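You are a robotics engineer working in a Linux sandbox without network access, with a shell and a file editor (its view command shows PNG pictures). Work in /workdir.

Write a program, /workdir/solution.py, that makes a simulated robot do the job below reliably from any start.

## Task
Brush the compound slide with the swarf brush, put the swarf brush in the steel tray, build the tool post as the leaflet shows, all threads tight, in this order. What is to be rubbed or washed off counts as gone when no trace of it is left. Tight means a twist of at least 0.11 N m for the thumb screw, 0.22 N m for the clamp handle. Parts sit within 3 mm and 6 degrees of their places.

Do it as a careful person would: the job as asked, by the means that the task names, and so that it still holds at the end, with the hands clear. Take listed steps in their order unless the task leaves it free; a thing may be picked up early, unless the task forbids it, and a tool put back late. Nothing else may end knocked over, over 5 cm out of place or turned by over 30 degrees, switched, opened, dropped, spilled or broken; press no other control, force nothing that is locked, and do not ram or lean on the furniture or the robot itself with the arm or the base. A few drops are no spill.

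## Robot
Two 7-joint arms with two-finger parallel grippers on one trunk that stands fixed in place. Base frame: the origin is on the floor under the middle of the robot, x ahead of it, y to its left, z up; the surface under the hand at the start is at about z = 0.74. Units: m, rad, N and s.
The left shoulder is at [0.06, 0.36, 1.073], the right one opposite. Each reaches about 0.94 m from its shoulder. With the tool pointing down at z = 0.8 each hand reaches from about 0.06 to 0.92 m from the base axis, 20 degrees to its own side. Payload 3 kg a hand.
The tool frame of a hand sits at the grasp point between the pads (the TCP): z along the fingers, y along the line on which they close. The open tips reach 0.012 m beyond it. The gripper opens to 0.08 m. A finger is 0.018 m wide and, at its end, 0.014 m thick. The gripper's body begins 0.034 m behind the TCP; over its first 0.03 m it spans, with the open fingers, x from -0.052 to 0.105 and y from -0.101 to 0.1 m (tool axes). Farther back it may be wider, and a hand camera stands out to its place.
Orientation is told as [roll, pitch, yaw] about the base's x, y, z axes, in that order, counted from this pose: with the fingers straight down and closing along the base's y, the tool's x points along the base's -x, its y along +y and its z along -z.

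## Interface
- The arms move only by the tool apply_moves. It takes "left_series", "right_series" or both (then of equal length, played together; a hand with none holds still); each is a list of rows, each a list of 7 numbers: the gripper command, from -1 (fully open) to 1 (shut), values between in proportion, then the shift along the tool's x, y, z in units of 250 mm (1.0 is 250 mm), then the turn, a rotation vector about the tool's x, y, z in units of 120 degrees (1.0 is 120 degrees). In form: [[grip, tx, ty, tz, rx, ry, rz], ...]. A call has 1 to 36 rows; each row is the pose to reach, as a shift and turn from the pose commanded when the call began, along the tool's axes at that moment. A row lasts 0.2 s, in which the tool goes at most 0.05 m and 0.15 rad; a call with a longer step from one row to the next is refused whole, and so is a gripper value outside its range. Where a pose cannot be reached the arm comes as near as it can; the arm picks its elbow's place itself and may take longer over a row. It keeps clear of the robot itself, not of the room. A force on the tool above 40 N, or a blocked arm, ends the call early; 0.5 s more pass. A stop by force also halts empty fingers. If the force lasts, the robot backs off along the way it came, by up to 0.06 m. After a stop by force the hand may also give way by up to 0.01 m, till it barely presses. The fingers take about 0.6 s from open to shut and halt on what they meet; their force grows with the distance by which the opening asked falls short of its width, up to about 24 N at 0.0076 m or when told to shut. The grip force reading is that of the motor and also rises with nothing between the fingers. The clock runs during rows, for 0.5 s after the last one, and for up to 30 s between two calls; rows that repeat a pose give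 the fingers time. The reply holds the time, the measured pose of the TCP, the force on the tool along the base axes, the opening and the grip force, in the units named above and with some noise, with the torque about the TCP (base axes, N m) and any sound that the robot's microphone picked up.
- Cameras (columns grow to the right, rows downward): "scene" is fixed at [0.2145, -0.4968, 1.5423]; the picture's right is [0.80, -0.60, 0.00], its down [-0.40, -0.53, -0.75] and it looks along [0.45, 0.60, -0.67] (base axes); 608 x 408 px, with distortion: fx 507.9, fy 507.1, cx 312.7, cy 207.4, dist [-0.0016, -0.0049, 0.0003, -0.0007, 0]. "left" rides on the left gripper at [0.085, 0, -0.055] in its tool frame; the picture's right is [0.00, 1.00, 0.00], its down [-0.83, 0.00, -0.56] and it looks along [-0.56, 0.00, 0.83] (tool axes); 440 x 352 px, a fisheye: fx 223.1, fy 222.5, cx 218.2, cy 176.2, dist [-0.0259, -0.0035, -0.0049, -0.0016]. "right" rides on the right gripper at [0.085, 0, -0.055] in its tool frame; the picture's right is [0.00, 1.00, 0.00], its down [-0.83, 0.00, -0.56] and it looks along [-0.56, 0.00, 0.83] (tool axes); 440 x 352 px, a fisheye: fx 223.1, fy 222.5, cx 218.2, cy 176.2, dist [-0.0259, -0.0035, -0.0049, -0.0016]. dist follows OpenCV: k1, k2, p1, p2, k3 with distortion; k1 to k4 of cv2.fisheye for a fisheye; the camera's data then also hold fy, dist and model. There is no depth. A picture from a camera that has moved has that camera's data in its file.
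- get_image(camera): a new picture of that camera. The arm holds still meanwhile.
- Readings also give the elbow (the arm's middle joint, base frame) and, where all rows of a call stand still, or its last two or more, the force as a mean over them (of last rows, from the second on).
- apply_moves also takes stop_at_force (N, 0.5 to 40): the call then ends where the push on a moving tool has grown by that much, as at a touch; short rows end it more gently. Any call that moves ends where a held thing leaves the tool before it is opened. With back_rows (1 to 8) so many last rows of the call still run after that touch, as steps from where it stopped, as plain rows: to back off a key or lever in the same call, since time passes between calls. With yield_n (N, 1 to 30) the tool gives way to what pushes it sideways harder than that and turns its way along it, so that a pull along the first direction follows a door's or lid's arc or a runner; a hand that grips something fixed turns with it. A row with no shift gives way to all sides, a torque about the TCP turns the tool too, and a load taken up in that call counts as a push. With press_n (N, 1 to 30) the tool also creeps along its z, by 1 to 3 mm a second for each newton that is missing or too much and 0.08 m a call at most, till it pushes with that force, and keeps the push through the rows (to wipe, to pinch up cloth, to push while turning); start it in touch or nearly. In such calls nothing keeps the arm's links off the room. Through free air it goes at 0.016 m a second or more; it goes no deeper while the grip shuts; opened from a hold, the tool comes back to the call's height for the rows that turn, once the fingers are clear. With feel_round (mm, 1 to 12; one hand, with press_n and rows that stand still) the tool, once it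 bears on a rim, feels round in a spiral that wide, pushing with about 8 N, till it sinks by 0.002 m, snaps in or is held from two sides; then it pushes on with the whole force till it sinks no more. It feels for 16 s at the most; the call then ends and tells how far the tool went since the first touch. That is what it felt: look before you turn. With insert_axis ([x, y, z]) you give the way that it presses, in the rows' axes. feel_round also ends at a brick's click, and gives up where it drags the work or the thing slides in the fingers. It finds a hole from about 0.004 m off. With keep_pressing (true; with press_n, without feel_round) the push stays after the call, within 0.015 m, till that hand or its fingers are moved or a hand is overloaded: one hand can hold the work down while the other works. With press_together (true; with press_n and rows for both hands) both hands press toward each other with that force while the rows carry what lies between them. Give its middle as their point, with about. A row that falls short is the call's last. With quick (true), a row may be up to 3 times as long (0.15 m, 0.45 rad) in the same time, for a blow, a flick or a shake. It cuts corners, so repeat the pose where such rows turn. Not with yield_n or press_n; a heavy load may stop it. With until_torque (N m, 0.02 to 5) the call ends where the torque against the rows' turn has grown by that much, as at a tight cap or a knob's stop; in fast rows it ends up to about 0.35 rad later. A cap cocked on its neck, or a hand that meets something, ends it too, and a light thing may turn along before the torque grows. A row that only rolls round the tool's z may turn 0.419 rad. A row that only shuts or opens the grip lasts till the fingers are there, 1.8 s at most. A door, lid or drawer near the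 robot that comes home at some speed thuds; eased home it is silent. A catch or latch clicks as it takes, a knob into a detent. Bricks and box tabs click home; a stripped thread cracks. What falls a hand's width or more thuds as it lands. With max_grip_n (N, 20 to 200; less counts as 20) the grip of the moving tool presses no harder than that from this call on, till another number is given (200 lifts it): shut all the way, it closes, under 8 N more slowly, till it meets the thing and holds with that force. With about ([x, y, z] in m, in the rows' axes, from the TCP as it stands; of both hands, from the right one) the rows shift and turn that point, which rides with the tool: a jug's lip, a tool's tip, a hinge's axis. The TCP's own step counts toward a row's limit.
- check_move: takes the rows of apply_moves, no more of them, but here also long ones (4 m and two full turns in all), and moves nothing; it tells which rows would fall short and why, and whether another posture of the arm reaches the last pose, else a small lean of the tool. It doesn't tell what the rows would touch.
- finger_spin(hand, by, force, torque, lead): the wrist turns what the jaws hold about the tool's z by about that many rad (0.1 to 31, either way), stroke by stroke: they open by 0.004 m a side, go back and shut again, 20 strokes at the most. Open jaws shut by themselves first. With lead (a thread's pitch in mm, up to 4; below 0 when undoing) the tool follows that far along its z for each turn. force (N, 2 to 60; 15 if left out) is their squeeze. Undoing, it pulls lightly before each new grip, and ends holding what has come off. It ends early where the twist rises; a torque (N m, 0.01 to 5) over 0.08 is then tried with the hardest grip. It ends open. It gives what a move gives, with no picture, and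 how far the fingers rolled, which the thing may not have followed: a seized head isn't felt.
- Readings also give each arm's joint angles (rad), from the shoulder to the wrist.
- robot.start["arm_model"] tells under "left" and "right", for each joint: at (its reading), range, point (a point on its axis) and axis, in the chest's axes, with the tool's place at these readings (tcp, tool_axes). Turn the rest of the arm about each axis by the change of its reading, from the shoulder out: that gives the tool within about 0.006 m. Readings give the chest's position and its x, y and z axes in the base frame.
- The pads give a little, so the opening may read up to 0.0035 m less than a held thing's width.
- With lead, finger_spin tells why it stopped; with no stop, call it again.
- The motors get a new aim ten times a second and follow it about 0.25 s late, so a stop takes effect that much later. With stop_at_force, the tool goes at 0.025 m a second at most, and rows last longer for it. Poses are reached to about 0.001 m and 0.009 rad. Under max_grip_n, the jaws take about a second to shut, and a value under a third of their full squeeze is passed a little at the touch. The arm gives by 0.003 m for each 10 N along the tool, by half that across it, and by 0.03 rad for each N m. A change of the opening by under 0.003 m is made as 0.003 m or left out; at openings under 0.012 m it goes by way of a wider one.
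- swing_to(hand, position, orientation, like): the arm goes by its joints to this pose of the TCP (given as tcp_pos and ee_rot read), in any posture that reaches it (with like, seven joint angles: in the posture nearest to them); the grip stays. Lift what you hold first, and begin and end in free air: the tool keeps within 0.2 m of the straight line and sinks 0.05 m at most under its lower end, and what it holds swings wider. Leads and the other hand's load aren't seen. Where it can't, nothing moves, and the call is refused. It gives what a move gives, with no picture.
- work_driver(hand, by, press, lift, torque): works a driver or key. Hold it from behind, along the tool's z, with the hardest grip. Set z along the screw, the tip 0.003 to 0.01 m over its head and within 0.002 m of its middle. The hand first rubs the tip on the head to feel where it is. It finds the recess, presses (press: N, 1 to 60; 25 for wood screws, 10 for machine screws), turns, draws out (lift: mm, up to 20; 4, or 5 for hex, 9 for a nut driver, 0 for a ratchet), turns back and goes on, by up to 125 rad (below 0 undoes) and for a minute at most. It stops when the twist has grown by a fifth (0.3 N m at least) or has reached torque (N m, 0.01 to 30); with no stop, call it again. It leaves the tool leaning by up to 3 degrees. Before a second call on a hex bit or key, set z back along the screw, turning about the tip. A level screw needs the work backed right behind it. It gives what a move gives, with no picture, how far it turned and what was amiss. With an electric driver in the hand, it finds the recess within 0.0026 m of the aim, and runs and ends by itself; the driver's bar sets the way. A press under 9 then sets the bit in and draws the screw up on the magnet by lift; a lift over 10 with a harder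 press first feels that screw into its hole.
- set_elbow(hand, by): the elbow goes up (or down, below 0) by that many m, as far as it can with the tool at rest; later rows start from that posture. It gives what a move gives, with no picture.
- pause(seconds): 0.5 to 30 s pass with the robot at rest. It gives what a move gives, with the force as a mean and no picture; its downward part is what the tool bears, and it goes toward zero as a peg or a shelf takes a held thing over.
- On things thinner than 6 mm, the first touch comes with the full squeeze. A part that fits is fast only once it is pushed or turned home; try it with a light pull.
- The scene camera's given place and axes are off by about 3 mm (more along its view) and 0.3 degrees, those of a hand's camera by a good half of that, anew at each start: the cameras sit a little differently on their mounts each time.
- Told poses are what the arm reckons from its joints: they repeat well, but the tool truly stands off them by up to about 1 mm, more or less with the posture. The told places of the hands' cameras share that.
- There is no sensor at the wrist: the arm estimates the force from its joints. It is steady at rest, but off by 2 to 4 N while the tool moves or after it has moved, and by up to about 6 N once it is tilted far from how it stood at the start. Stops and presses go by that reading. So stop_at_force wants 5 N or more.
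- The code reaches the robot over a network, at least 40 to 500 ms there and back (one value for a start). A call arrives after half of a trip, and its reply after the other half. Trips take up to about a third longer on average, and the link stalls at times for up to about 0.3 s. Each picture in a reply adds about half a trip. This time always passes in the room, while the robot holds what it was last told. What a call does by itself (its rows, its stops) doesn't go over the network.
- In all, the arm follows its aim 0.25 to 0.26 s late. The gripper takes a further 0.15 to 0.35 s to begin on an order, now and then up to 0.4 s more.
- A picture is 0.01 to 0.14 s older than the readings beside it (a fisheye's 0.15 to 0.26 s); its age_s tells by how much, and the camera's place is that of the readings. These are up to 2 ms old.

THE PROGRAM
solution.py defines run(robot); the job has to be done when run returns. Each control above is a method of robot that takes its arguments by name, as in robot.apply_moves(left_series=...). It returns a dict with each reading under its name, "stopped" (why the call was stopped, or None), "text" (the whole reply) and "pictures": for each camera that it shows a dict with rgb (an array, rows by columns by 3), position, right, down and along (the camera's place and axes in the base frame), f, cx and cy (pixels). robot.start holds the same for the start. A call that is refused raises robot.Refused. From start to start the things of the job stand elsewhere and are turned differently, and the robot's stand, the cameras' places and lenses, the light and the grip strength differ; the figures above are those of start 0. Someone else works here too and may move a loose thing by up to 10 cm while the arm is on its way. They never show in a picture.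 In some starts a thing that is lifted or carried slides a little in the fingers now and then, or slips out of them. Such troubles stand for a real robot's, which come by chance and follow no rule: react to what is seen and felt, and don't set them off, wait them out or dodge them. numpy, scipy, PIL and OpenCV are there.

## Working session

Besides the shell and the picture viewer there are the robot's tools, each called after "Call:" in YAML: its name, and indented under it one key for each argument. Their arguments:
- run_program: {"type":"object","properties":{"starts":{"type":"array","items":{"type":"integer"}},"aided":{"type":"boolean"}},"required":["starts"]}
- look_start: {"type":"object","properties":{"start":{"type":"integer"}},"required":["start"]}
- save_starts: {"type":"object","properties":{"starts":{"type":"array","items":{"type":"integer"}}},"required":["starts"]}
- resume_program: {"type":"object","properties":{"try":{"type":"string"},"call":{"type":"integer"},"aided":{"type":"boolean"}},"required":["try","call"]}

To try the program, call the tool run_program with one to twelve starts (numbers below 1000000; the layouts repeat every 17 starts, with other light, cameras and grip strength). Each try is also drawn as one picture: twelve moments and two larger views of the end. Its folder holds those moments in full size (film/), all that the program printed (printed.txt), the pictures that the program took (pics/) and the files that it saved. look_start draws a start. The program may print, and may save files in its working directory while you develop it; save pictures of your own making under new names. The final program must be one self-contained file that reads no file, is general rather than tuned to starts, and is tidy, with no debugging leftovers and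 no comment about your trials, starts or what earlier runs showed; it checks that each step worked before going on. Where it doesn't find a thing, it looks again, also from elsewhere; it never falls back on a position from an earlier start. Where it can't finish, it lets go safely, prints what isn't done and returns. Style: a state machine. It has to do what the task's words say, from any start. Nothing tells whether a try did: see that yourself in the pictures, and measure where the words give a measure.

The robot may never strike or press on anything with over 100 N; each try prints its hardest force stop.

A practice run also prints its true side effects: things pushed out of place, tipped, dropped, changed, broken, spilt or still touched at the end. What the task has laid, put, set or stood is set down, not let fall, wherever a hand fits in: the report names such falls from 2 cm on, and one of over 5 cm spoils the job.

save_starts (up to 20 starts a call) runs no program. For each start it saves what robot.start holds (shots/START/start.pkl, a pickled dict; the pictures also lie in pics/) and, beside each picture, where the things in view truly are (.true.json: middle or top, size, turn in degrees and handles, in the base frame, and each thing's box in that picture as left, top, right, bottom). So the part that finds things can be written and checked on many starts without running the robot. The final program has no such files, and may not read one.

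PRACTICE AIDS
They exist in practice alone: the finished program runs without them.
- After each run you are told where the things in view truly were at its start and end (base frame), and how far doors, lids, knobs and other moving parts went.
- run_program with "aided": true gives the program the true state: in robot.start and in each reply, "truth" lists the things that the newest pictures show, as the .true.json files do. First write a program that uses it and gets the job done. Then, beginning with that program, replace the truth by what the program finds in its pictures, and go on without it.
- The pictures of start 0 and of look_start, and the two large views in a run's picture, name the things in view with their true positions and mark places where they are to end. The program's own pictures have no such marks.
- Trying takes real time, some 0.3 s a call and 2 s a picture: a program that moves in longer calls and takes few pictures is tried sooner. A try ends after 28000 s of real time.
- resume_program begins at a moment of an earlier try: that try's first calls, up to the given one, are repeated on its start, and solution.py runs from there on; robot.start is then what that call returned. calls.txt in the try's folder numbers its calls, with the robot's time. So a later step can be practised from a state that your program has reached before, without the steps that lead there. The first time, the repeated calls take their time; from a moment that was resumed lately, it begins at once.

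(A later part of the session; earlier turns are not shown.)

```bash
cd /workdir && cat src/l* tools/hooks.py tools/build.py tools/lg.sh tools/holds.py tools/plan.py
```

```text
# ---------------------------------------------------------------- the job

class State(Enum):
    ORIENT = auto()
    SURVEY = auto()
    SECURE = auto()
    BRUSH = auto()
    STOW = auto()
    FIT = auto()
    TIGHTEN = auto()
    RECOVER = auto()
    FINISH = auto()
    DONE = auto()


class Job(Worker):
    """The state machine: each state's method does its step, checks it and names the next state."""
    TRIES, BOUTS, CLEAN = 5, 8, 0.2

    def __init__(self, robot):
        super().__init__(robot)
        self.robot = robot
        self.brushed = self.stowed = False
        self.tight, self.secured = set(), set()
        self.setbacks, self.chance = Counter(), np.random.default_rng(0)
        self.surveys, self.swarf = 0, None

    def run(self):
        steps = {State.ORIENT: self.orient, State.SURVEY: self.take_stock, State.SECURE: self.secure,
                 State.BRUSH: self.brush, State.STOW: self.stow, State.FIT: self.fit_part,
                 State.TIGHTEN: self.tighten_part, State.RECOVER: self.recover, State.FINISH: self.finish}
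        state = State.ORIENT
        while state is not State.DONE:
            try:
                enter(self, state)
                state = steps[state]()
            except Setback as setback:
                print(f'{state.name.lower()}: {setback}')
                trace('SETBACK', setback)
                self.setbacks[self.stage()] += 1
                state = State.FINISH if self.tries() >= self.TRIES else State.RECOVER
                if self.tries() > self.TRIES + 1:
                    break

    def stage(self):
        return self.brushed, self.stowed, len(self.bench.fitted) if self.bench else 0, len(self.tight)

    def tries(self):
        return self.setbacks[self.stage()]

    def doubt(self, *shape):
        """Chance costs, so that what has failed is not tried in just the same way again."""
        return self.chance.uniform(0, min(self.tries(), 2), shape)

    def open_seat(self):
        """The first seat whose part is missing or loose."""
        return next((seat for seat in SEATS if seat not in self.bench.fitted or seat.twist and seat not in self.tight), None)

    def leaning(self):
        """The screws that lie against an edge, off which they may slip and roll away."""
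        tilts = {screw: angle_between(screw.pose[:3, 2], UP) for screw in self.bench.spare(SCREW)}
        return [screw for screw, tilt in tilts.items()
                if screw not in self.secured and min(abs(tilt - rest) for rest in SCREW.rests) > 5]

    def due(self):
        seat = self.open_seat()
        if self.leaning():
            return State.SECURE
        if not self.brushed:
            return State.BRUSH
        if not self.stowed:
            return State.STOW
        if seat:
            return State.TIGHTEN if seat in self.bench.fitted else State.FIT
        return State.FINISH

    def orient(self):
        if self.tries():
            for arm in self.arms:
                self.park(arm)
        self.bench = find_bench([arm.view(None if self.tries() else self.robot.start['pictures'][arm.side]) for arm in self.arms])
        return State.SURVEY

    def take_stock(self):
        views = self.survey((0, 45, -45)[self.surveys % 3])
        if not self.surveys:
            calibrate(self.bench, views, self.arms)
        for view in views:
            view.expect(self.bench.scene()[:3])
        find_things(self.bench, views, self.arms)
        for arm in self.arms:
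            arm.offset = shift(*arm.pads)
        self.surveys += 1
        return self.due()

    def secure(self):
        screw = self.leaning()[0]
        self.secured.add(screw)
        holes = self.bench.stands(screw)
        if holes:
            self.set_down(*self.bring(screw, holes[0], self.doubt))
        return self.due()

    def brush(self):
        """Sweep until two looks in a row find no swarf, going deeper while that does not help."""
        brush = self.bench.the(BRUSH)
        terrain = self.bench.terrain(brush)
        arm, drop = self.bring(brush, self.bench.sweep(terrain), self.doubt)
        if self.swarf is None:
            self.swarf = self.look_at_swarf(arm, terrain)
        left, deeper = [1.0], 0
        while max(left[-2:]) > self.CLEAN:
            if len(left) > self.BOUTS:
                raise Setback('some swarf does not come off')
            self.sweep(arm, drop, deeper, terrain)
            shares = swarf_left(self.swarf, self.look_at_swarf(arm, terrain))
            trace('swarf left', shares, 'deeper', deeper)
            left.append(shares.max())
            if left[-1] > max(left[-2] - 0.15, self.CLEAN):
                deeper = min(deeper + 2, 6)
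        self.brushed = True
        return self.due()

    def stow(self):
        brush, goal = self.bench.the(BRUSH), self.bench.tray_place()
        arm = next((arm for arm in self.arms if arm.load is brush), None)
        if arm:
            terrain = self.bench.terrain(brush)
            drop = self.carry(arm, Route(BRUSH, goal, self.bench.stops(brush, terrain), terrain, self.arms, self.doubt))
        else:
            arm, drop = self.bring(brush, goal, self.doubt)
        self.set_down(arm, drop)
        if not confirm(self.bench, brush, [self.look_from(arm, shift(z=70) @ arm.pose, self.bench.terrain())]):
            raise Setback('the swarf brush is not seen where it was put')
        self.stowed = drop.place is goal
        return self.due()

    def fit_part(self):
        seat = self.open_seat()
        part = (self.bench.spare(seat.kind) or [None])[0]
        if not part:
            raise Setback(f'no {seat.kind.name} is found')
        arm, drop = self.bring(part, self.bench.goal(seat), self.doubt)
        self.lower(arm, drop)
        if drop.run:
            self.stroke(arm, drop.pose[:3, 3], drop.run)
        seated = shift(z=0 if seat.twist else -seat.short) @ twirled(drop.pose, drop.pose[:3, 3], -drop.run)
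        self.let_go(arm, drop.opening)
        if not check_seat(self.bench, part, seated, [self.look_from(arm, arm.pose, self.bench.terrain())]):
            raise Setback(f'the {part.kind.name} does not sit in its place')
        self.bench.fitted[seat] = part
        return self.due()

    def tighten_part(self):
        seat = self.open_seat()
        self.tighten(seat, self.doubt)
        self.tight.add(seat)
        return self.due()

    def recover(self):
        for arm in self.out:
            if arm.load and arm.opening > arm.width / 2:
                thing, terrain = arm.load, self.bench.terrain(arm.load)
                arm.move(arm.raised(arm.pose, terrain, 10), stride=10)
                stops = self.bench.stops(thing, terrain)
                self.set_down(arm, self.carry(arm, Route(thing.kind, stops[0], stops[1:], terrain, self.arms, self.doubt)))
            else:
                arm.load = None
                arm.glide(arm.pose @ shift(z=-BACK_OFF), stride=10)
        return State.SURVEY if self.bench else State.ORIENT

    def finish(self):
        for arm in self.arms:
            self.park(arm)
        return State.DONE


def run(robot):
    Job(robot).run()


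# ================= development hooks (not part of the final program)
import pickle, time, os, sys, traceback
np.set_printoptions(precision=2, suppress=True, linewidth=200)
_log = open('log.txt', 'w'); _D = dict(n=0, t=0.0, truth=[], seen=0, t0=time.time())
def trace(*a):
    print(f"[{_D['n']} {_D['t']:.0f}s]", *[np.round(x, 2) if isinstance(x, (np.ndarray, float)) else x for x in a], file=_log, flush=True)
def offered(*a): pass
_SW = []
def swarfed(light, band):
    _SW.append(np.vstack([np.exp(light) * 1.5, 128 + band * 900]).clip(0, 255).astype(np.uint8)); cv2.imwrite('sw.png', np.hstack(_SW))
def notes(text): return ' | '.join(l for l in text.split('\n') if not l.startswith(('left_', 'right_', 'chest', 'time')) and 'joints allow' not in l)[:300]
_NAMES = {'steel tray': 'tray', 'blue turning tool': 'blue tool', 'red turning tool': 'red tool'}
_MID = {'thumb screw': (0, 0, -15), 'compound slide': (-60, 0, 22.3), 'tray': (0, 0, 9), 'swarf brush': (-30, 0, 0), 'blue tool': (3, 0, 0), 'red tool': (3, 0, 0), 'clamp handle': (33, 0, 9)}
def _true(t):
    c = point_in(t.pose, _MID.get(t.kind.name, (0, 0, 0))); best = None
    for x in _D['truth']:
        if _NAMES.get(x['name'], x['name']) == t.kind.name and 'centre' in x:
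            e = c - np.array(x['centre']) * 1000
            if best is None or norm(e) < norm(best[0]): best = (e, x)
    return '' if best is None else f"err {best[0].round(1)} tilt {angle_between(t.pose[:3, 2], UP):.0f}/{best[1].get('tilt')} yaw {heading(t.pose):.0f}/{best[1].get('yaw')} z {best[1]['centre'][2]} {best[1].get('now', '')}"
def truth_of(arm, t): return ''
def seen(tag, views, things, scene):
    ims = []
    for v in views[:4]:
        c = v.project(things[0].place); half = int(np.clip(things[0].kind.radius * 1.3 * 223 / norm(v.eye - things[0].place), 40, 130)); s = 160 / half
        M = np.array([[s, 0, -(c[0] - half) * s], [0, s, -(c[1] - half) * s]])
        im = cv2.warpAffine(v.rgb.astype(np.uint8), M, (320, 320), flags=cv2.INTER_CUBIC)
        for t in things:
            for u in v.project(find_edges(v, t, scene + things, 2).points) @ M[:, :2].T + M[:, 2]: cv2.circle(im, (int(u[0] * 8), int(u[1] * 8)), 6, (0, 255, 255), -1, cv2.LINE_AA, 3)
        ims.append(im)
    cv2.imwrite(f"v{_D['n']:04d}_{tag}_{things[0].kind.name.split()[-1]}_{_D['seen']}.png", np.hstack(ims)[:, :, ::-1]); _D['seen'] += 1
    if _D['truth']: trace('     truth', things[0].kind.name, _true(things[0]))
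_view = Arm.view; _meta = open('views.pkl', 'wb')
def _logged_view(arm, picture=None):
    v = _view(arm, picture)
    pickle.dump(dict(n=_D['n'], side=arm.side, told=v.told, rgb=cv2.imencode('.png', v.rgb.round().astype(np.uint8))[1], hand=arm.pose, opening=arm.opening, hold=arm.hold, load=arm.load and arm.load.kind.name, lens=arm.lens.pose, truth=_D['truth']), _meta); _meta.flush()
    return v
Arm.view = _logged_view
class _Spy:
    def __init__(s, robot): s.robot, s.start, s.Refused = robot, robot.start, robot.Refused
    def __getattr__(s, name):
        def call(**k):
            _D['n'] += 1
            r = getattr(s.robot, name)(**k); _D['t'] = r.get('time', _D['t']) or _D['t']
            if name == 'get_image' and r.get('truth'): _D['truth'] = r['truth']['things'] if isinstance(r['truth'], dict) else r['truth']
            if name != 'get_image' and (any(w in r['text'] for w in ('out of reach', 'other arm', 'sound', 'heard', 'microphone')) or r['stopped'] and 'stop_at_force' not in k and 'feel_round' not in k): trace('   !!', r['stopped'], notes(r['text']))
            return r
        return call
_SHARED = {f'k{k.name}': k for k in globals().copy().values() if isinstance(k, Kind)} | {f's{i}': s for i, s in enumerate(SEATS)}
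class _P(pickle.Pickler):
    def persistent_id(s, o):
        if isinstance(o, _Spy): return 'robot'
        return next((n for n, x in _SHARED.items() if x is o), None) if isinstance(o, (Kind, Seat)) else None
    def reducer_override(s, o):
        if isinstance(o, type) and o.__name__ in globals() and globals()[o.__name__] is o and o.__module__ == __name__: return eval, (f'__import__("builtins")._G["{o.__name__}"]',)
        return NotImplemented
import builtins; builtins._G = globals()
def enter(job, state):
    trace('====', state.name, (job.open_seat().kind.name if job.bench and job.open_seat() else ''), f"real {time.time() - _D['t0']:.0f}s")
    with open(f"state{_D['n']:04d}.pkl", 'wb') as f: _P(f).dump((job.__dict__, state.name))
def run(robot):
    spy = _Spy(robot)
    try:
        if RESUME:
            u = pickle.Unpickler(open(RESUME, 'rb')); u.persistent_load = lambda n: spy if n == 'robot' else _SHARED[n]
            job = Job.__new__(Job); d, name = u.load(); job.__dict__.update(d); _D['n'] = int(RESUME[-8:-4])
            job.orient = lambda: State[name]; globals().get('experiment', Job.run)(job)
        else: Job(spy).run()
    except Exception:
        trace(traceback.format_exc()); raise
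    trace('END', f"real {time.time() - _D['t0']:.0f}s")
"""build.py [final | <run folder> <call>]"""
import sys,glob,re
src=''.join(open(f).read() for f in sorted(glob.glob('/workdir/src/[a-y]_*.py')))
if sys.argv[1:2]==['final']:
    src=re.sub(r'(?m)^ *(trace|seen|offered|enter|swarfed)\(.*\n','',src)
else:
    res=f"'/workdir/runs/{sys.argv[1]}/state{int(sys.argv[2]):04d}.pkl'" if len(sys.argv)>2 else 'None'
    src+=open('/workdir/tools/hooks.py').read()+f'RESUME={res}\n'+(open(sys.argv[3]).read() if len(sys.argv)>3 else '')
compile(src,'solution.py','exec'); open('/workdir/solution.py','w').write(src); print(len(src.split('\n')),'lines')
#!/bin/bash
# lg.sh run [from] [to] : compact log
awk -v a=${2:-0} -v b=${3:-99999} '{n=substr($1,2)+0} n>=a && n<=b' /workdir/runs/$1/log.txt | sed -e "s/; the commanded pose [a-z ,']*//" -e 's/\[ */[/g; s/  */ /g; s/ \]/]/g' | cut -c1-${W:-190}
exec(open('/workdir/tools/dev.py').read())
run=sys.argv[1]; lo,hi=(int(x) for x in sys.argv[2:4]); want=sys.argv[4] if len(sys.argv)>4 else ''
states=sorted(int(f[-8:-4]) for f in glob.glob(f'/workdir/runs/{run}/state*.pkl')); ims=[]; last=None
job=state(run,states[2])
for v in pics(run,job,lo,hi):
    m=v.m
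    if not m['load']: last=None; continue
    if want not in m['load']: continue
    j=state(run,max(s for s in states if s<v.n)); arm=j.arms[m['side']=='right']; b=j.bench
    for t in b.things: t.kind=KINDS[t.kind.name]
    hold=m['hold'] if last is None else last
    arm.told=m['hand']@inv(arm.offset); arm.hold=hold; arm.opening=m['opening']
    arm.load=b.spare(KINDS[m['load']])[0]; arm.load.pose=arm.pose@hold
    ims.append(label(overlay(v,[arm.load],centre=arm.load.place,half=45 if arm.load.kind.radius<45 else 120,scale=200/90 if arm.load.kind.radius<45 else 200/240),v.n))
    print(v.n,end=' '); ok=check_hold(b,arm,v); last=arm.hold; e=compare(arm.load,m['truth'])
    if e: print('        err',e[0],round(e[1],1),ok)
save(grid(ims,8))
exec(open('/workdir/tools/dev.py').read())
TRACE=False
nod=lambda *s: np.zeros(s)
def one(L):
    b,arms=bench_of(L); out=[]; t0=time.time()
    def bring(th,goal,keep=False):
        s=th.kind.name.split()[-1 if th.kind not in(RED_TOOL,BLUE_TOOL) else 0][:3]+':'; p0=point_in(inv(b.board.pose),th.place).round().astype(int).tolist()
        try:
            for hop in range(4):
                T=b.terrain(th); R=Route(th.kind,goal,b.stops(th,T),T,arms,nod)
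                p=R.pick(th); arm,G,hand,w=p.arm,inv(p.hold),p.hand,p.width; arm.load=th; arm.hold=inv(G); arm.width=w
                c=appraise(hand[None],np.array([w]),T,[arm])[0][0,0]
                d=R.drop(arm); place,pose=d.place,d.local; th.pose=place.anchor.pose@pose; h2=th.pose@G; arm.load=None
                c2=appraise(h2[None],np.array([w]),T,[arm])[0][0,0]
                s+=f"{arm.side[0]}{angle_between(hand[:3,2],-UP):.0f}/{angle_between(h2[:3,2],-UP):.0f}"+(f"({c:.0f},{c2:.0f})" if max(c,c2)>3 else '')+('' if w==PINCHES[th.kind][0].width else f'w{w:.0f}')+(f'^{d.lift}' if d.lift else '')+('' if place is goal else '>S>' if place.catches else '>F>')
                if place is goal: break
        except Setback as e: s+='FAIL'+str(e)[:8]+str(p0); th.pose=goal.anchor.pose@goal.poses[0]
        out.append(s)
    br=b.the(BRUSH); p=br.pose; bring(br,b.sweep(b.terrain(br))); br.pose=p; bring(br,b.tray_place())
    for seat in SEATS:
        th=b.spare(seat.kind)[0]; bring(th,b.goal(seat)); b.fitted[seat]=th
        if seat.kind is TURRET: th.pose=b.seat_pose(seat)
        if seat.twist:
            T=b.terrain(th); t=Table(Place(th,SPINS,threaded=True),grasps_of(th.kind),T,arms); c,i=cheapest((t.costs+grasps_of(th.kind).costs[:,None])[:,:,:(1 if seat.kind is HANDLE else 24)])
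            out[-1]+=f'[{t.runs[i]*15}@{angle_between(t.hands[i[1:]][:3,2],-UP):.0f},{c:.0f}]'; th.pose=b.seat_pose(seat)
    print(f'L{L} {time.time()-t0:.0f}s',' '.join(out),flush=True)
from multiprocessing import Pool
cv2.setNumThreads(1)
t=time.time(); print({k.name:len(grasps_of(k).poses) for k in PINCHES},time.time()-t)
Pool(2).map(one,list(map(int,sys.argv[1].split(','))) if len(sys.argv)>1 else range(17),1)
```

```bash
cd /workdir && cat tools/dev.py && cat /tmp/x2.py && cat /tmp/t6.py && ls runs && cat tools/ed.py
```

```text
import sys,glob,pickle,json,time,os
exec(''.join(open(f).read() for f in sorted(glob.glob('/workdir/src/[a-y]_*.py'))))
np.set_printoptions(precision=2,suppress=True,linewidth=170)
def grid(ims,n):
    ims=list(ims); h=max(i.shape[0] for i in ims); w=max(i.shape[1] for i in ims)
    ims=[np.pad(i,((0,h-i.shape[0]),(0,w-i.shape[1]),(0,0))) for i in ims]
    while len(ims)%n: ims.append(ims[0]*0)
    return np.vstack([np.hstack(ims[i:i+n]) for i in range(0,len(ims),n)])
def save(im,name='a'): cv2.imwrite(f'/workdir/view/{name}.png',np.ascontiguousarray(np.clip(im,0,255).astype(np.uint8)[:,:,::-1]))
CAM=np.eye(4); CAM[:3,3]=85,0,-55; _a=np.radians(34.2); CAM[:3,:3]=np.array([[0,1,0],[-np.cos(_a),0,-np.sin(_a)],[-np.sin(_a),0,np.cos(_a)]]).T
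def mkview(p,lens,opening=80):
    v=View(p,lens,None); v.hand=Thing(hand_kind(opening),v.told@inv(CAM)); v.raw=p['rgb']; return v
def loadpic(f):
    p=json.load(open(f.replace('.png','.json'))); p['rgb']=cv2.imread(f)[:,:,::-1].copy(); return p
def survey(L):
    yc,d=pickle.load(open(f'/workdir/data/L{L}.pkl','rb'))
    lenses={s:Lens(p) for s,p,t in d[:2]}
    truth={}
    for s,p,t in d:
        for x in (t['things'] if isinstance(t,dict) else t):
            if 'centre' in x: truth[(x['name'],tuple(np.round(x['centre'],2)))]=x
    return yc*1000,lenses,[mkview(p,lenses[s]) for s,p,t in d],list(truth.values())
def overlay(v,things,scene=None,centre=None,half=40,scale=4,edges=False):
    scene=things if scene is None else scene
    if centre is None: x0,y0,w,h=0,0,440,352
    else:
        c=v.project(np.array(centre,float)); x0,y0=int(c[0])-half,int(c[1])-half; w=h=2*half
    M=np.array([[scale,0,-x0*scale+scale/2-.5],[0,scale,-y0*scale+scale/2-.5]],float)
    im=cv2.warpAffine(getattr(v,'raw',v.rgb).astype(np.uint8),M,(int(w*scale),int(h*scale)),flags=cv2.INTER_CUBIC)
    for t in things:
        if t is v.hand:
            P=np.concatenate([s.creases(2)[:,0] for s in t.shapes()])
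        else: P=find_edges(v,t,scene,2).points
        for u in v.project(P)@M[:,:2].T+M[:,2]: cv2.circle(im,(int(u[0]*8),int(u[1]*8)),8 if scale>2 else 4,(0,255,255),-1,cv2.LINE_AA,3)
    return im
from scipy.spatial import cKDTree
def shapefit(build,p,cases,reach=3,sigma=1.5,pose_slack=None):
    """one GN step on the dict of params p; cases = [(thing, views, scene)]; poses are marginalised"""
    names=list(p); K=build(p); Ks=[build({**p,n:p[n]+1e-3}) for n in names]
    H=np.eye(len(names))/sigma**2; b=np.zeros(len(names))
    for thing,views,scene in cases:
        thing.kind=K; A=[];E=[]
        for v in views:
            e=find_edges(v,thing,scene,reach)
            if not len(e.points): continue
            o=thing.outline(v.eye)[:,0]; idx=cKDTree(o).query(e.points)[1]; J=[]
            for k in Ks:
                o2=Thing(k,thing.pose).outline(v.eye)[:,0]
                J.append(np.sum((o2-o)[idx]*e.slopes,1)/1e-3 if len(o2)==len(o) else np.zeros(len(idx)))
            J=np.array(J).T; J[np.abs(J)>20]=0
            A.append(np.c_[J,e.slopes,np.cross(e.points-thing.place,e.slopes)]); E.append(e)
        if not A: continue
        A=np.concatenate(A); e=Edges(*(np.concatenate([getattr(x,n) for x in E]) for n in Edges.__annotations__))
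        t,s=e.match(np.zeros(len(A)),reach*0.45); W=A.T*s/4; h=W@A; g=W@t; n=len(names)
        h[n:,n:]+=np.diag(1/(LEVEL if pose_slack is None else pose_slack)**2); S=h[:n,n:]@inv(h[n:,n:]); H+=h[:n,:n]-S@h[n:,:n]; b+=g[:n]-S@g[n:]
    d=np.linalg.solve(H,b); return {n:p[n]+x for n,x in zip(names,d)},np.sqrt(np.diag(inv(H)))
def show(p): print({k:round(float(v),1) for k,v in p.items()})
def staged(L):
    yc,lenses,views,truth=survey(L)
    slide=Thing(SLIDE,shift(770,yc+20,781)@turn('z',90) if L!=6 else shift(834,yc+17,781)@turn('z',35))
    oth=[Thing(TRAY,shift(745,yc+322,755)),Thing(BRUSH,shift(660,yc+155,768)@turn('z',-90)),Thing(BLUE_TOOL,shift(780,yc+232,768)),Thing(RED_TOOL,shift(785,yc-200,768)@turn('z',180)),Thing(WASHER,shift(660,yc-258,764))]
    if L not in(7,11,13,15): oth.append(Thing(HANDLE,shift(767,yc-275,773)))
    board=Thing(BOARD,shift(745,yc,755))
    fit({board:LEVEL,slide:LEVEL,**{l:MOUNT*1.5 for l in lenses.values()}},views,oth,(8,5,3,2))
    return yc,lenses,views,truth,board,slide,oth
NAMES={'steel tray':'tray','blue turning tool':'blue tool','red turning tool':'red tool'}
MID={'thumb screw':(0,0,-15),'compound slide':(-60,0,22.3),'tray':(0,0,9),'swarf brush':(-30,0,0),'blue tool':(3,0,0),'red tool':(3,0,0),'clamp handle':(33,0,9)}
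def compare(t,truth):
    c=point_in(t.pose,MID.get(t.kind.name,(0,0,0))); best=None
    for x in truth:
        if NAMES.get(x['name'],x['name'])==t.kind.name and 'centre' in x:
            e=c-np.array(x['centre'])*1000
            if best is None or norm(e)<norm(best[0]): best=(e,angle_between(t.pose[:3,2],UP)-x['tilt'],x)
    return best

def overview(L):
    s=pickle.load(open(f'/workdir/shots/{L}/start.pkl','rb'))
    vs=[mkview(s['pictures'][k],Lens(s['pictures'][k])) for k in('left','right')]
    pose,c=best_rectangle(vs,(1,1,-2),block((-140,140),(-360,285),(-15,0),'board'),spread_over(range(600,900,14),range(-350,350,14),755,range(-16,17,4)))
    board=Thing(BOARD,pose); o=fit({board:LEVEL,**{v.lens:MOUNT for v in vs}},vs,[],(10,6,3))
    pose,c2=best_rectangle(vs,(0,0,1),LEAFLET.shapes[0],board.pose@spread_over(range(150,300,12),range(-300,300,12),-15,range(-20,21,4)))
    lf=Thing(LEAFLET,pose); o2=fit({lf:LEVEL*2},vs,[board],(10,6,3))
    return board,lf
KINDS={k.name:k for k in (TABLE,LEAFLET,BOARD,TRAY,SLIDE,BRUSH,PIN,SLEEVE,TURRET,RED_TOOL,BLUE_TOOL,SCREW,WASHER,COLLAR,HANDLE)}
def loaded(L):
    yc,lenses,views,truth=survey(L); ths,lp=pickle.load(open('/workdir/data/found.pkl','rb'))[L]
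    for k in lp: lenses[k].pose=lp[k]
    return views,truth,[Thing(KINDS[n],p) for n,p in ths]
def near(views,c,n): 
    vs=[v for v in views if v.shows(np.array([c]),[])[0]]
    return sorted(vs,key=lambda v:norm(v.eye-c))[:n]
def label(im,t):
    im=np.ascontiguousarray(im); cv2.putText(im,str(t),(2,14),0,0.45,(255,255,255),1); return im
def trace(*a): 
    if TRACE: print(*[np.round(x,2) if isinstance(x,(np.ndarray,float)) else x for x in a])
TRACE=True
class FakeRobot:
    def __init__(s,L): s.start=pickle.load(open(f'/workdir/shots/{L}/start.pkl','rb'))
def bench_of(L):
    views,truth,sc=loaded(L); b=Bench(sc[0],sc[2]); b.things=sc[3:]; r=FakeRobot(L)
    return b,[Arm(r,'left'),Arm(r,'right')]
def offered(*a): pass
def seen(*a): pass
def swarfed(*a): pass
def notes(t): return t
import builtins; builtins._G=globals()
_SHARED = {f'k{k.name}': k for k in globals().copy().values() if isinstance(k, Kind)} | {f's{i}': s for i, s in enumerate(SEATS)}
def state(run,n):
    u=pickle.Unpickler(open(f'/workdir/runs/{run}/state{n:04d}.pkl','rb')); u.persistent_load=lambda n: None if n=='robot' else _SHARED[n]
    job=Job.__new__(Job); d,name=u.load(); job.__dict__.update(d); return job
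def pics(run,job,a,b):
    out=[]; f=open(f'/workdir/runs/{run}/views.pkl','rb')
    while f.peek(1):
        m=pickle.load(f)
        if a<=m['n']<=b:
            v=View.__new__(View); v.lens=job.arms[m['side']=='right'].lens; v.hand=Thing(hand_kind(m['opening']),m['hand']); v.told=m['told']; v.rgb=cv2.imdecode(m['rgb'],1).astype(np.float32); v.n=m['n']; v.colours=None; v.m=m; out.append(v)
    return out
def experiment(job):
    b=job.bench; L,R=job.arms
    for a in job.arms: a.aim=a.told
    screw=min(b.spare(SCREW),key=lambda s:angle_between(s.pose[:3,2],UP)); T=b.terrain(screw)
    arm=L; job.use(arm); Arm.TRUST=.3
    hand=shift(*screw.place+3*UP)@turn('z',30)@DOWN
    job.reach(arm,hand,31,b.terrain()); arm.set_opening(0); trace('open',arm.opening,(arm.pose-hand)[:3,3])
    base=hand; arm.load,arm.hold,arm.width=screw,inv(hand)@shift(*screw.place),18
    arm.move(shift(z=25)@base,stride=5); arm.view()
    def at(x,y,z): return base@shift(x,y,-z)
    def rel(): return point_in(inv(base),arm.pose[:3,3])*(1,1,-1)
    S=min(SEATS[5:9],key=lambda s:norm(b.seat_pose(s)[:2,3]-(747,8)))
    hole=b.seat_pose(S); trace('hole',hole[:3,3])
    base=shift(*hole[:3,3]+8*UP)@turn('z',30)@DOWN
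    Arm.TRUST=0.3
    arm.travel(at(0,0,30),T); trace('err',rel()); v=arm.view(); confirm(b,b.the(TURRET),[v]); hole=b.seat_pose(S); trace('hole',hole[:3,3]); base=shift(*hole[:3,3]+8*UP)@turn('z',30)@DOWN
    arm.glide(at(5,0,18)); arm.glide(at(5,0,8),stride=1,stop_at_force=5); trace('rim',rel(),arm.force); top=rel()[2]
    arm.move(at(5,0,top+3))
    pts=[(x,0) for x in np.arange(-2.4,2.41,.4)]+[(0,y) for y in np.arange(-2.4,2.41,.4)]
    for i,(x,y) in enumerate(pts):
        arm.play([shift(z=3)@arm.pose]*2+[at(x,y,top+1.5)]*3); a=rel(); f0=arm.force
        if i%13==6: arm.view()
        arm.play([at(x,y,top-0.5)]+[at(x,y,top-2)]*3)
        trace('peck',round(x,1),round(y,1),'before',a-(0,0,top),'after',rel()-(0,0,top),'df',arm.force-f0)
        if i%13==12: arm.move(shift(z=8)@arm.pose); arm.view(); trace([(t['centre'],t['tilt']) for t in _D['truth'] if 'screw' in t['name'] and t['centre'][2]>0.78])
exec(open('/workdir/tools/dev.py').read())
import collections
from multiprocessing import Pool
def one(L):
    yc,lenses,views,truth=survey(L); board,lf=overview(L); t=time.time()
    fit({board:LEVEL,lf:LEVEL,**{l:MOUNT*1.5 for l in lenses.values()}},views,[],(8,5,3,2))
    scene=[board,Thing(TABLE,board.pose),lf]; rec={}; found=[]; E=[]
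    global offered
    def offered(t,*a):
        rec[t]=a
        if len(sys.argv)>2 and sys.argv[2] in t.kind.name: print(t.kind.name,t.place.round(),angle_between(t.pose[:3,2],UP).round(),np.array(a))
    wanted=[]
    for tier in ([TRAY,SLIDE,BRUSH,RED_TOOL,BLUE_TOOL],[TURRET],[HANDLE],[SLEEVE,WASHER,COLLAR,PIN]+[SCREW]*4):
        found+=search(tier,views,scene+found,False); wanted+=tier
        if SLIDE in tier:
            fit({board:LEVEL,**{t:LEVEL for t in found if t.kind is SLIDE},**{l:MOUNT*1.5 for l in lenses.values()}},views,found,(5,3,2))
    for th in found: wanted.remove(th.kind)
    if wanted:
        more=search(wanted,views,scene+found,True); found+=more
        for th in more: wanted.remove(th.kind); print('second',th.kind.name,rec[th])
    msg=f'L{L} {time.time()-t:.0f}s'+''.join(' MISSING '+k.name for k in wanted)
    for th in found:
        b=compare(th,truth)
        if b is None: continue
        e,dt,x=b
        if th.kind in REVERSIBLE: dt=min(abs(dt),abs(180-2*x['tilt']-dt))
        E.append((th.kind.name,[*e,dt,*rec[th]]))
        if norm(e)>(8 if th.kind in(HANDLE,BRUSH) else 3) or abs(dt)>7: msg+=f' | {th.kind.name} {e.round(1)} {dt:.0f} (tilt {x["tilt"]}) {np.array(rec[th])}'
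    print(msg,flush=True)
    return L,E,([(th.kind.name,th.pose) for th in scene+found],{k:l.pose for k,l in lenses.items()})
cv2.setNumThreads(1)
Ls=list(map(int,sys.argv[1].split(','))) if len(sys.argv)>1 and sys.argv[1]!='-' else range(17)
R=Pool(2).map(one,Ls,1); E=collections.defaultdict(list)
if len(Ls)==17: 0 and pickle.dump({L:o for L,_,o in R},open('/workdir/data/found.pkl','wb'))
for _,e,_ in R:
    for k,x in e: E[k].append(x)
if len(Ls)>5:
  for k,e in E.items(): e=np.array(e); print(f'{k:15s}',len(e),'med',np.median(e[:,:4],0).round(1),'mad',(1.48*np.median(abs(e-np.median(e,0)),0)[:4]).round(1),'min',e[:,4:].min(0).round(2).tolist(),'med',np.median(e[:,4:],0).round(2).tolist())
002_start1
003_start0
004_start3
005_start0
006_start0
007_start0
008_start0
009_start0
010_start0
011_start0
012_start0
013_start0
014_start0
015_start0
016_start0
017_start17
017_start18
018_start19
018_start20
018_start21
018_start22
018_start23
018_start24
018_start25
018_start26
019_start27
019_start28
019_start29
019_start30
019_start31
019_start32
019_start33
020_start0
021_start0
022_start0
023_start0
023_start1
023_start3
023_start5
024_start3
025_start3
026_start3
def sub(f,a,b):
    f='/workdir/src/'+f if '/' not in f else f
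    s=open(f).read(); assert s.count(a)>=1,(f,a); open(f,'w').write(s.replace(a,b))
def between(f,a,b,new):
    f='/workdir/src/'+f if '/' not in f else f
    s=open(f).read(); i=s.index(a); j=len(s) if b is None else s.index(b,i+1); open(f,'w').write(s[:i]+new+s[j:])
```

```bash
cd /workdir && W=200 tools/lg.sh 023_start3 0 700 | grep -v '^\[[0-9]* [0-9]*s\] truth' | head -150
```

```text
[0 0s] ==== ORIENT real 0s
[0 0s] board [744.64 -36.97 755.] 0.03 45.748127 0.57
[0 0s] ==== SURVEY index pin real 1s
[31 64s] calibration left [0.74 -0.7 -0.41 -0.4 -0.06 -0.04] pads [0.22 0.44 0.88] [0.06 0.11 0.17]
[31 64s] calibration right [2.18 0.92 -2.64 -0.37 0.06 0.14] pads [0.17 0.22 1.08] [0.15 0.21 0.11]
[31 64s] calibration left [0.79 -0.01 -0.7 -0.26 -0.05 -0.03] pads [-0.07 0.5 0.56] [0.06 0.12 0.18]
[31 64s] calibration right [2.19 1.24 -2.77 -0.29 0.04 0.15] pads [0.03 0.18 1.01] [0.15 0.21 0.1]
[31 64s] found 15 missing []
[31 64s] ==== BRUSH index pin real 73s
[31 64s] pick swarf brush left cost 1.61 at pick 0.19 flaw 0.29 arrival 0.99 tilt 19.68 grasp [-18.1 0. 11.28] [0.34 0. -0.94] 24.0 37.1
[40 110s] confirm swarf brush 0.55 0.45 [0.71 2.4 0.92 -0.33 -0.18 -0.81]
[40 110s] pick swarf brush left cost 1.5 at pick 0.2 flaw 0.29 arrival 0.99 tilt 20.02 grasp [-18.1 0. 11.28] [0.34 0. -0.94] 24.0 37.1
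[45 120s] grip swarf brush 17.3 for 24.0 [-1.1 -0.3 1.7]
[46 122s] SETBACK the swarf brush is not between the fingers as meant
[46 122s] ==== RECOVER index pin real 105s
[47 124s] ==== SURVEY index pin real 106s
[77 186s] confirm tray 0.74 0.77 [-0.03 0.09 0. 0. 0. -0.07]
[77 186s] confirm compound slide 0.73 0.74 [-0.05 0.02 -0. -0. 0. -0.01]
[77 186s] confirm swarf brush 0.6 0.68 [-1.71 -2.97 -0.82 -0.02 -0.27 -1.21]
[77 186s] confirm red tool 0.77 0.73 [0.08 0.04 0.18 0.06 0.03 0.19]
[77 186s] confirm blue tool 0.81 0.75 [-0.29 -0.08 0.11 0.03 -0.03 0.07]
[77 186s] confirm tool turret 0.78 0.73 [-0.04 0.1 -0.01 0. -0. 0.02]
[77 186s] confirm clamp handle 0.72 0.59 [-0.03 -0.25 0.06 -0.15 0.34 -0.11]
[77 186s] confirm centre sleeve 0.82 0.72 [-0.21 -0.06 0. 0. -0. -0.]
[77 186s] confirm spacing collar 0.82 0.63 [-0.19 -0.19 -0. 0. 0. 0.]
[77 186s] confirm thrust washer 0.76 0.59 [-0.02 -0.01 0. -0. 0.01 -0.]
[77 186s] confirm thumb screw 0.73 0.67 [-0.36 -0.05 0. -0.03 -0.02 -0.45]
[77 186s] confirm thumb screw 0.73 0.55 [-0.37 0.19 -0. -0.03 -0. -0.93]
[77 186s] confirm thumb screw 0.69 0.57 [0.19 -0.31 0. 0.02 0.02 -0.76]
[77 186s] confirm thumb screw 0.68 0.6 [-0.23 -0.03 -0. 0.01 -0.04 0.29]
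[77 186s] confirm index pin 0.74 0.53 [0.03 -0.54 -0. 0. 0. 0.06]
[77 186s] found 15 missing []
[77 186s] ==== BRUSH index pin real 150s
[77 186s] pick swarf brush left cost 2.07 at pick 0.2 flaw 0.57 arrival 1.15 tilt 20.04 grasp [-17.59 0. 9.87] [0.34 0. -0.94] 24.0 37.1
[86 216s] confirm swarf brush 0.55 0.44 [0.38 1.96 0.43 -0.16 0.02 -0.4]
[86 216s] pick swarf brush left cost 1.93 at pick 0.2 flaw 0.57 arrival 1.15 tilt 20.2 grasp [-17.59 0. 9.87] [0.34 0. -0.94] 24.0 37.1
[91 226s] grip swarf brush 22.7 for 24.0 [-0.8 0.1 2.1]
[93 228s] hold swarf brush 0.42 [0.54 -0.01 -0.85 -0.01 0.5 -0.09] opening 22.7
[93 228s] drop goal 0.57 [688.52 -55.61 820.79] tilt 6.51 run 0 lift 0
[95 233s] hold swarf brush 0.4 [0.1 -0.01 0.23 -0.14 0.53 -0.35] opening 22.7
[95 233s] confirm compound slide 0.78 0.48 [0.11 0.05 -0. -0. -0. 0.17]
[97 237s] hold swarf brush 0.46 [0.2 -0.08 0.33 0.07 0.04 0.12] opening 22.7
[97 237s] confirm compound slide 0.78 0.68 [-0.45 0.13 -0. -0. -0. -0.15]
[104 257s] hold swarf brush 0.37 [-0.6 -0.01 -1.42 -0.08 -0.77 -0.28] opening 17.0
[104 257s] confirm compound slide 0.81 0.75 [-0.15 0.31 0. -0. -0. 0.09]
[104 257s] swarf left [0.98 1. 0.99 1.01] deeper 0
[111 277s] hold swarf brush 0.39 [0.19 -0.02 0.02 -0.03 0.22 -0.18] opening 17.0
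[111 277s] confirm compound slide 0.78 0.76 [-0.24 -0.16 -0. 0. -0. -0.11]
[111 277s] swarf left [1. 1.01 0.98 1.01] deeper 2
[118 298s] hold swarf brush 0.4 [0.93 -0.02 -1.03 0.02 0.28 0.03] opening 17.0
[118 298s] confirm compound slide 0.8 0.76 [-0.02 0.03 -0. 0. -0. 0.11]
[118 298s] swarf left [0.98 0.99 0.98 0.98] deeper 4
[125 318s] hold swarf brush 0.36 [-0.47 -0.01 0.13 -0.02 -0.1 -0.17] opening 17.0
[125 318s] confirm compound slide 0.8 0.73 [0.09 -0.16 0. -0. -0. -0.08]
[125 318s] swarf left [-0.03 0.09 0.01 0.11] deeper 6
[132 338s] hold swarf brush 0.37 [0.53 -0.01 -1.1 0.11 -0.1 0.21] opening 17.0
[132 338s] confirm compound slide 0.79 0.74 [0.41 -0.13 0. -0. -0. 0.04]
[132 338s] swarf left [-0.01 0.1 0.01 0.11] deeper 6
[132 338s] ==== STOW index pin real 356s
[132 338s] drop goal 2.03 [745.36 287.12 765.99] tilt 20.59 run 0 lift 0
[134 343s] hold swarf brush 0.37 [0.85 0.04 -0.63 -0.15 0.95 -0.46] opening 17.0
[134 343s] confirm tray 0.39 -0.96 [-0. 0.42 -0. -0. -0. 0.21]
[134 343s] SETBACK the tray is no longer where it was
[134 343s] ==== RECOVER index pin real 361s
[135 345s] drop goal 2.78 [649.3 137.9 762.24] tilt 21.5 run 0 lift 2
[137 348s] hold swarf brush 0.4 [-0.57 -0.01 -1.26 -0.09 -0.06 -0.25] opening 17.0
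[140 354s] sank stopped in row 4 ( [1.19 -0.41 9.82] [0. 0.2 0.6] 17.0
[140 354s] SETBACK the swarf brush does not go down to its place
[140 354s] ==== RECOVER index pin real 374s
[141 356s] drop goal 3.84 [649.3 137.9 762.24] tilt 21.43 run 0 lift 2
[143 359s] hold swarf brush 0.41 [0.21 0.02 1.74 -0.05 0.52 -0.16] opening 17.0
[146 364s] sank stopped in row 4 ( [0.29 -0.03 7.37] [-0.1 0.2 1.4] 17.0
[148 368s] ==== SURVEY index pin real 391s
[178 428s] confirm tray 0.72 0.65 [0.08 0.31 -0.01 0.01 -0. 0.01]
[178 428s] confirm compound slide 0.73 0.69 [0.66 -0.09 -0. 0. 0. -0.]
[178 428s] confirm swarf brush 0.55 0.65 [6.09 -0.46 -0.25 -0.05 -0.05 -3.05]
[178 428s] confirm red tool 0.77 0.76 [0.08 -0.16 -0.2 0.05 0.07 -0.22]
[178 428s] confirm blue tool 0.84 0.8 [0.4 0.12 -0.13 0.13 -0.06 -0.02]
[178 428s] confirm tool turret 0.79 0.78 [0.01 -0.12 -0.01 -0. -0. 0.03]
[178 428s] confirm clamp handle 0.72 0.55 [0.86 0. 0.74 0.55 3.42 0.13]
[178 428s] confirm centre sleeve 0.82 0.73 [0.3 -0.05 0. -0. -0. 0.]
[178 428s] confirm spacing collar 0.81 0.65 [0.42 0.1 -0. 0. 0. -0.02]
[178 428s] confirm thrust washer 0.72 0.6 [0.16 -0.44 0. 0. 0. 0.02]
[178 428s] confirm thumb screw 0.68 0.71 [0.23 0.17 0. 0.02 0.01 0.03]
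[178 428s] confirm thumb screw 0.68 0.51 [0.48 0.4 0. 0.01 0. -0.27]
[178 428s] confirm thumb screw 0.7 0.56 [0.06 -0.19 0. -0. -0. 0.06]
[178 428s] confirm thumb screw 0.68 0.61 [0.32 -0.05 -0. 0.01 -0.03 -0.12]
[178 428s] confirm index pin 0.66 0.53 [0.01 -0.06 0. 0. 0. -0.04]
[178 428s] found 15 missing []
[178 428s] ==== STOW index pin real 436s
[178 428s] pick swarf brush left cost 0.67 at pick 0.01 flaw 0.29 arrival 0.31 tilt 5.0 grasp [-14.92 0. 10.46] [0.09 0. -1.] 24.0 37.1
[187 457s] confirm swarf brush 0.54 0.69 [-1.21 0.17 0. -0. 0. 0.51]
[187 457s] pick swarf brush left cost 0.61 at pick 0.01 flaw 0.29 arrival 0.31 tilt 5.0 grasp [-14.92 0. 10.46] [0.09 0. -1.] 24.0 37.1
[192 467s] grip swarf brush 23.0 for 24.0 [-0.6 -0.5 0.7]
[194 470s] hold swarf brush 0.49 [0.16 0.07 0.9 -0.04 -2.95 -0.19] opening 23.0
[194 470s] drop goal 0.33 [745.45 287.43 765.97] tilt 2.06 run 0 lift 0
[196 473s] hold swarf brush 0.46 [0.02 0.16 0.02 -0.06 2.29 -0.53] opening 23.0
[196 473s] confirm tray 0.54 -0.94 [-0.33 0.3 0. -0. 0. -0.27]
[196 473s] SETBACK the tray is no longer where it was
[196 473s] ==== RECOVER index pin real 468s
[197 476s] drop goal 0.04 [649.3 137.9 762.24] tilt 4.29 run 0 lift 0
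[199 479s] hold swarf brush 0.55 [1.49 0.13 -0.44 -0.08 0.09 -0.14] opening 23.0
[202 485s] sank stopped in row 9 ( [0.81 0.12 -0.82] [-0.8 -0.1 1.6] 23.0
[204 489s] ==== SURVEY index pin real 484s
[234 549s] confirm tray 0.75 0.78 [-0.02 -0.27 -0. 0.01 -0. 0.04]
[234 549s] confirm compound slide 0.72 0.73 [-0.31 0.05 -0. 0. 0. -0.13]
[234 549s] confirm swarf brush 0.57 0.68 [3.11 -0.86 -0.25 -0.05 -0.05 -1.46]
[234 549s] confirm red tool 0.77 0.76 [-0.43 0.06 0.38 -0.03 0.01 0.05]
[234 549s] confirm blue tool 0.81 0.82 [0.04 -0.06 0.11 0.04 0.04 -0.03]
[234 549s] confirm tool turret 0.76 0.77 [0.13 0.07 0. 0. 0. -0.05]
[234 549s] confirm clamp handle 0.73 0.58 [-0.13 0.01 0.13 -0.51 0.51 -0.25]
[234 549s] confirm centre sleeve 0.81 0.76 [-0.3 0.01 -0. -0. 0. 0.]
[234 549s] confirm spacing collar 0.83 0.59 [-0.13 -0.08 0. -0. -0. 0.01]
[234 549s] confirm thrust washer 0.77 0.48 [-0.29 0.26 -0. 0. -0. 0.02]
[234 549s] confirm thumb screw 0.71 0.72 [-0.07 -0. -0. -0.02 -0.01 -0.14]
[234 549s] confirm thumb screw 0.73 0.6 [-0.36 -0.4 -0. 0.06 0. 0.84]
[234 549s] confirm thumb screw 0.71 0.59 [0.03 0.42 -0. -0.02 -0.02 0.2]
[234 549s] confirm thumb screw 0.69 0.59 [-0.22 0.06 0. 0. -0.01 0.13]
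[234 549s] confirm index pin 0.71 0.51 [-0.06 0.54 0. -0. -0. -0.]
[234 549s] found 15 missing []
[234 549s] ==== STOW index pin real 529s
[234 549s] pick swarf brush left cost 0.73 at pick 0.01 flaw 0.33 arrival 0.31 tilt 5.0 grasp [-14.78 0. 8.97] [0.09 0. -1.] 24.0 37.1
[243 578s] confirm swarf brush 0.54 0.7 [-0.33 0.4 0. -0. -0. 0.8]
[243 578s] pick swarf brush left cost 0.68 at pick 0.01 flaw 0.33 arrival 0.31 tilt 5.0 grasp [-14.78 0. 8.97] [0.09 0. -1.] 24.0 37.1
[248 588s] grip swarf brush 23.0 for 24.0 [-1.7 1.1 -0.3]
[250 591s] hold swarf brush 0.48 [0.19 0.23 0.58 -0.08 -0.15 -0.43] opening 23.0
[250 591s] drop goal 0.36 [745.43 287.16 765.97] tilt 4.85 run 0 lift 0
[252 594s] hold swarf brush 0.52 [-0.71 0.11 0.68 -0.04 -0.37 -0.22] opening 23.0
[252 594s] confirm tray 0.5 -0.94 [-0.17 0.69 0. 0. 0. -0.4]
[252 594s] SETBACK the tray is no longer where it was
[252 594s] ==== RECOVER index pin real 559s
[253 596s] drop goal 0.02 [649.3 137.9 762.24] tilt 4.43 run 0 lift 0
[255 599s] hold swarf brush 0.54 [1.58 0.03 -0.55 -0.02 0.08 0.07] opening 23.0
[258 606s] sank stopped in row 9 ( [-0.4 0.01 -0.66] [-0.1 -0.5 2.6] 23.0
[260 610s] ==== SURVEY index pin real 575s
[290 670s] confirm tray 0.74 0.77 [-0.02 0.15 0. 0. -0. -0.04]
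[290 670s] confirm compound slide 0.72 0.73 [-0.09 -0.06 -0. 0. -0. -0.01]
[290 670s] confirm swarf brush 0.58 0.7 [1.75 -0.04 -0.25 -0.05 -0.05 -0.17]
[290 670s] confirm red tool 0.8 0.74 [0.32 -0.12 -0.28 0.14 -0.01 0.06]
[290 670s] confirm blue tool 0.82 0.74 [-0.29 0.15 0.01 -0.01 -0. 0.04]
[290 670s] confirm tool turret 0.77 0.74 [-0.1 0.14 0. -0. 0. 0.03]
[290 670s] confirm clamp handle 0.73 0.59 [0.12 -0.19 0.05 0.38 0.63 0.05]
[290 670s] confirm centre sleeve 0.79 0.74 [0.16 -0.15 0. 0. 0. -0.]
[290 670s] confirm spacing collar 0.81 0.63 [-0.15 -0.07 -0. 0. 0. -0.01]
[290 670s] confirm thrust washer 0.75 0.58 [0.19 0.15 0. -0. -0. 0.]
[290 670s] confirm thumb screw 0.73 0.67 [-0. -0.19 0. 0.01 0. 0.21]
[290 670s] confirm thumb screw 0.73 0.56 [-0.13 1. 0. -0.12 -0. -1.84]
[290 670s] confirm thumb screw 0.67 0.58 [0.08 -0.39 -0. 0.02 0.02 -0.64]
[290 670s] confirm thumb screw 0.64 0.58 [0.08 -0.1 -0. 0. 0. -0.39]
[290 670s] confirm index pin 0.73 0.53 [0.09 -0.69 -0. 0. 0. 0.]
```

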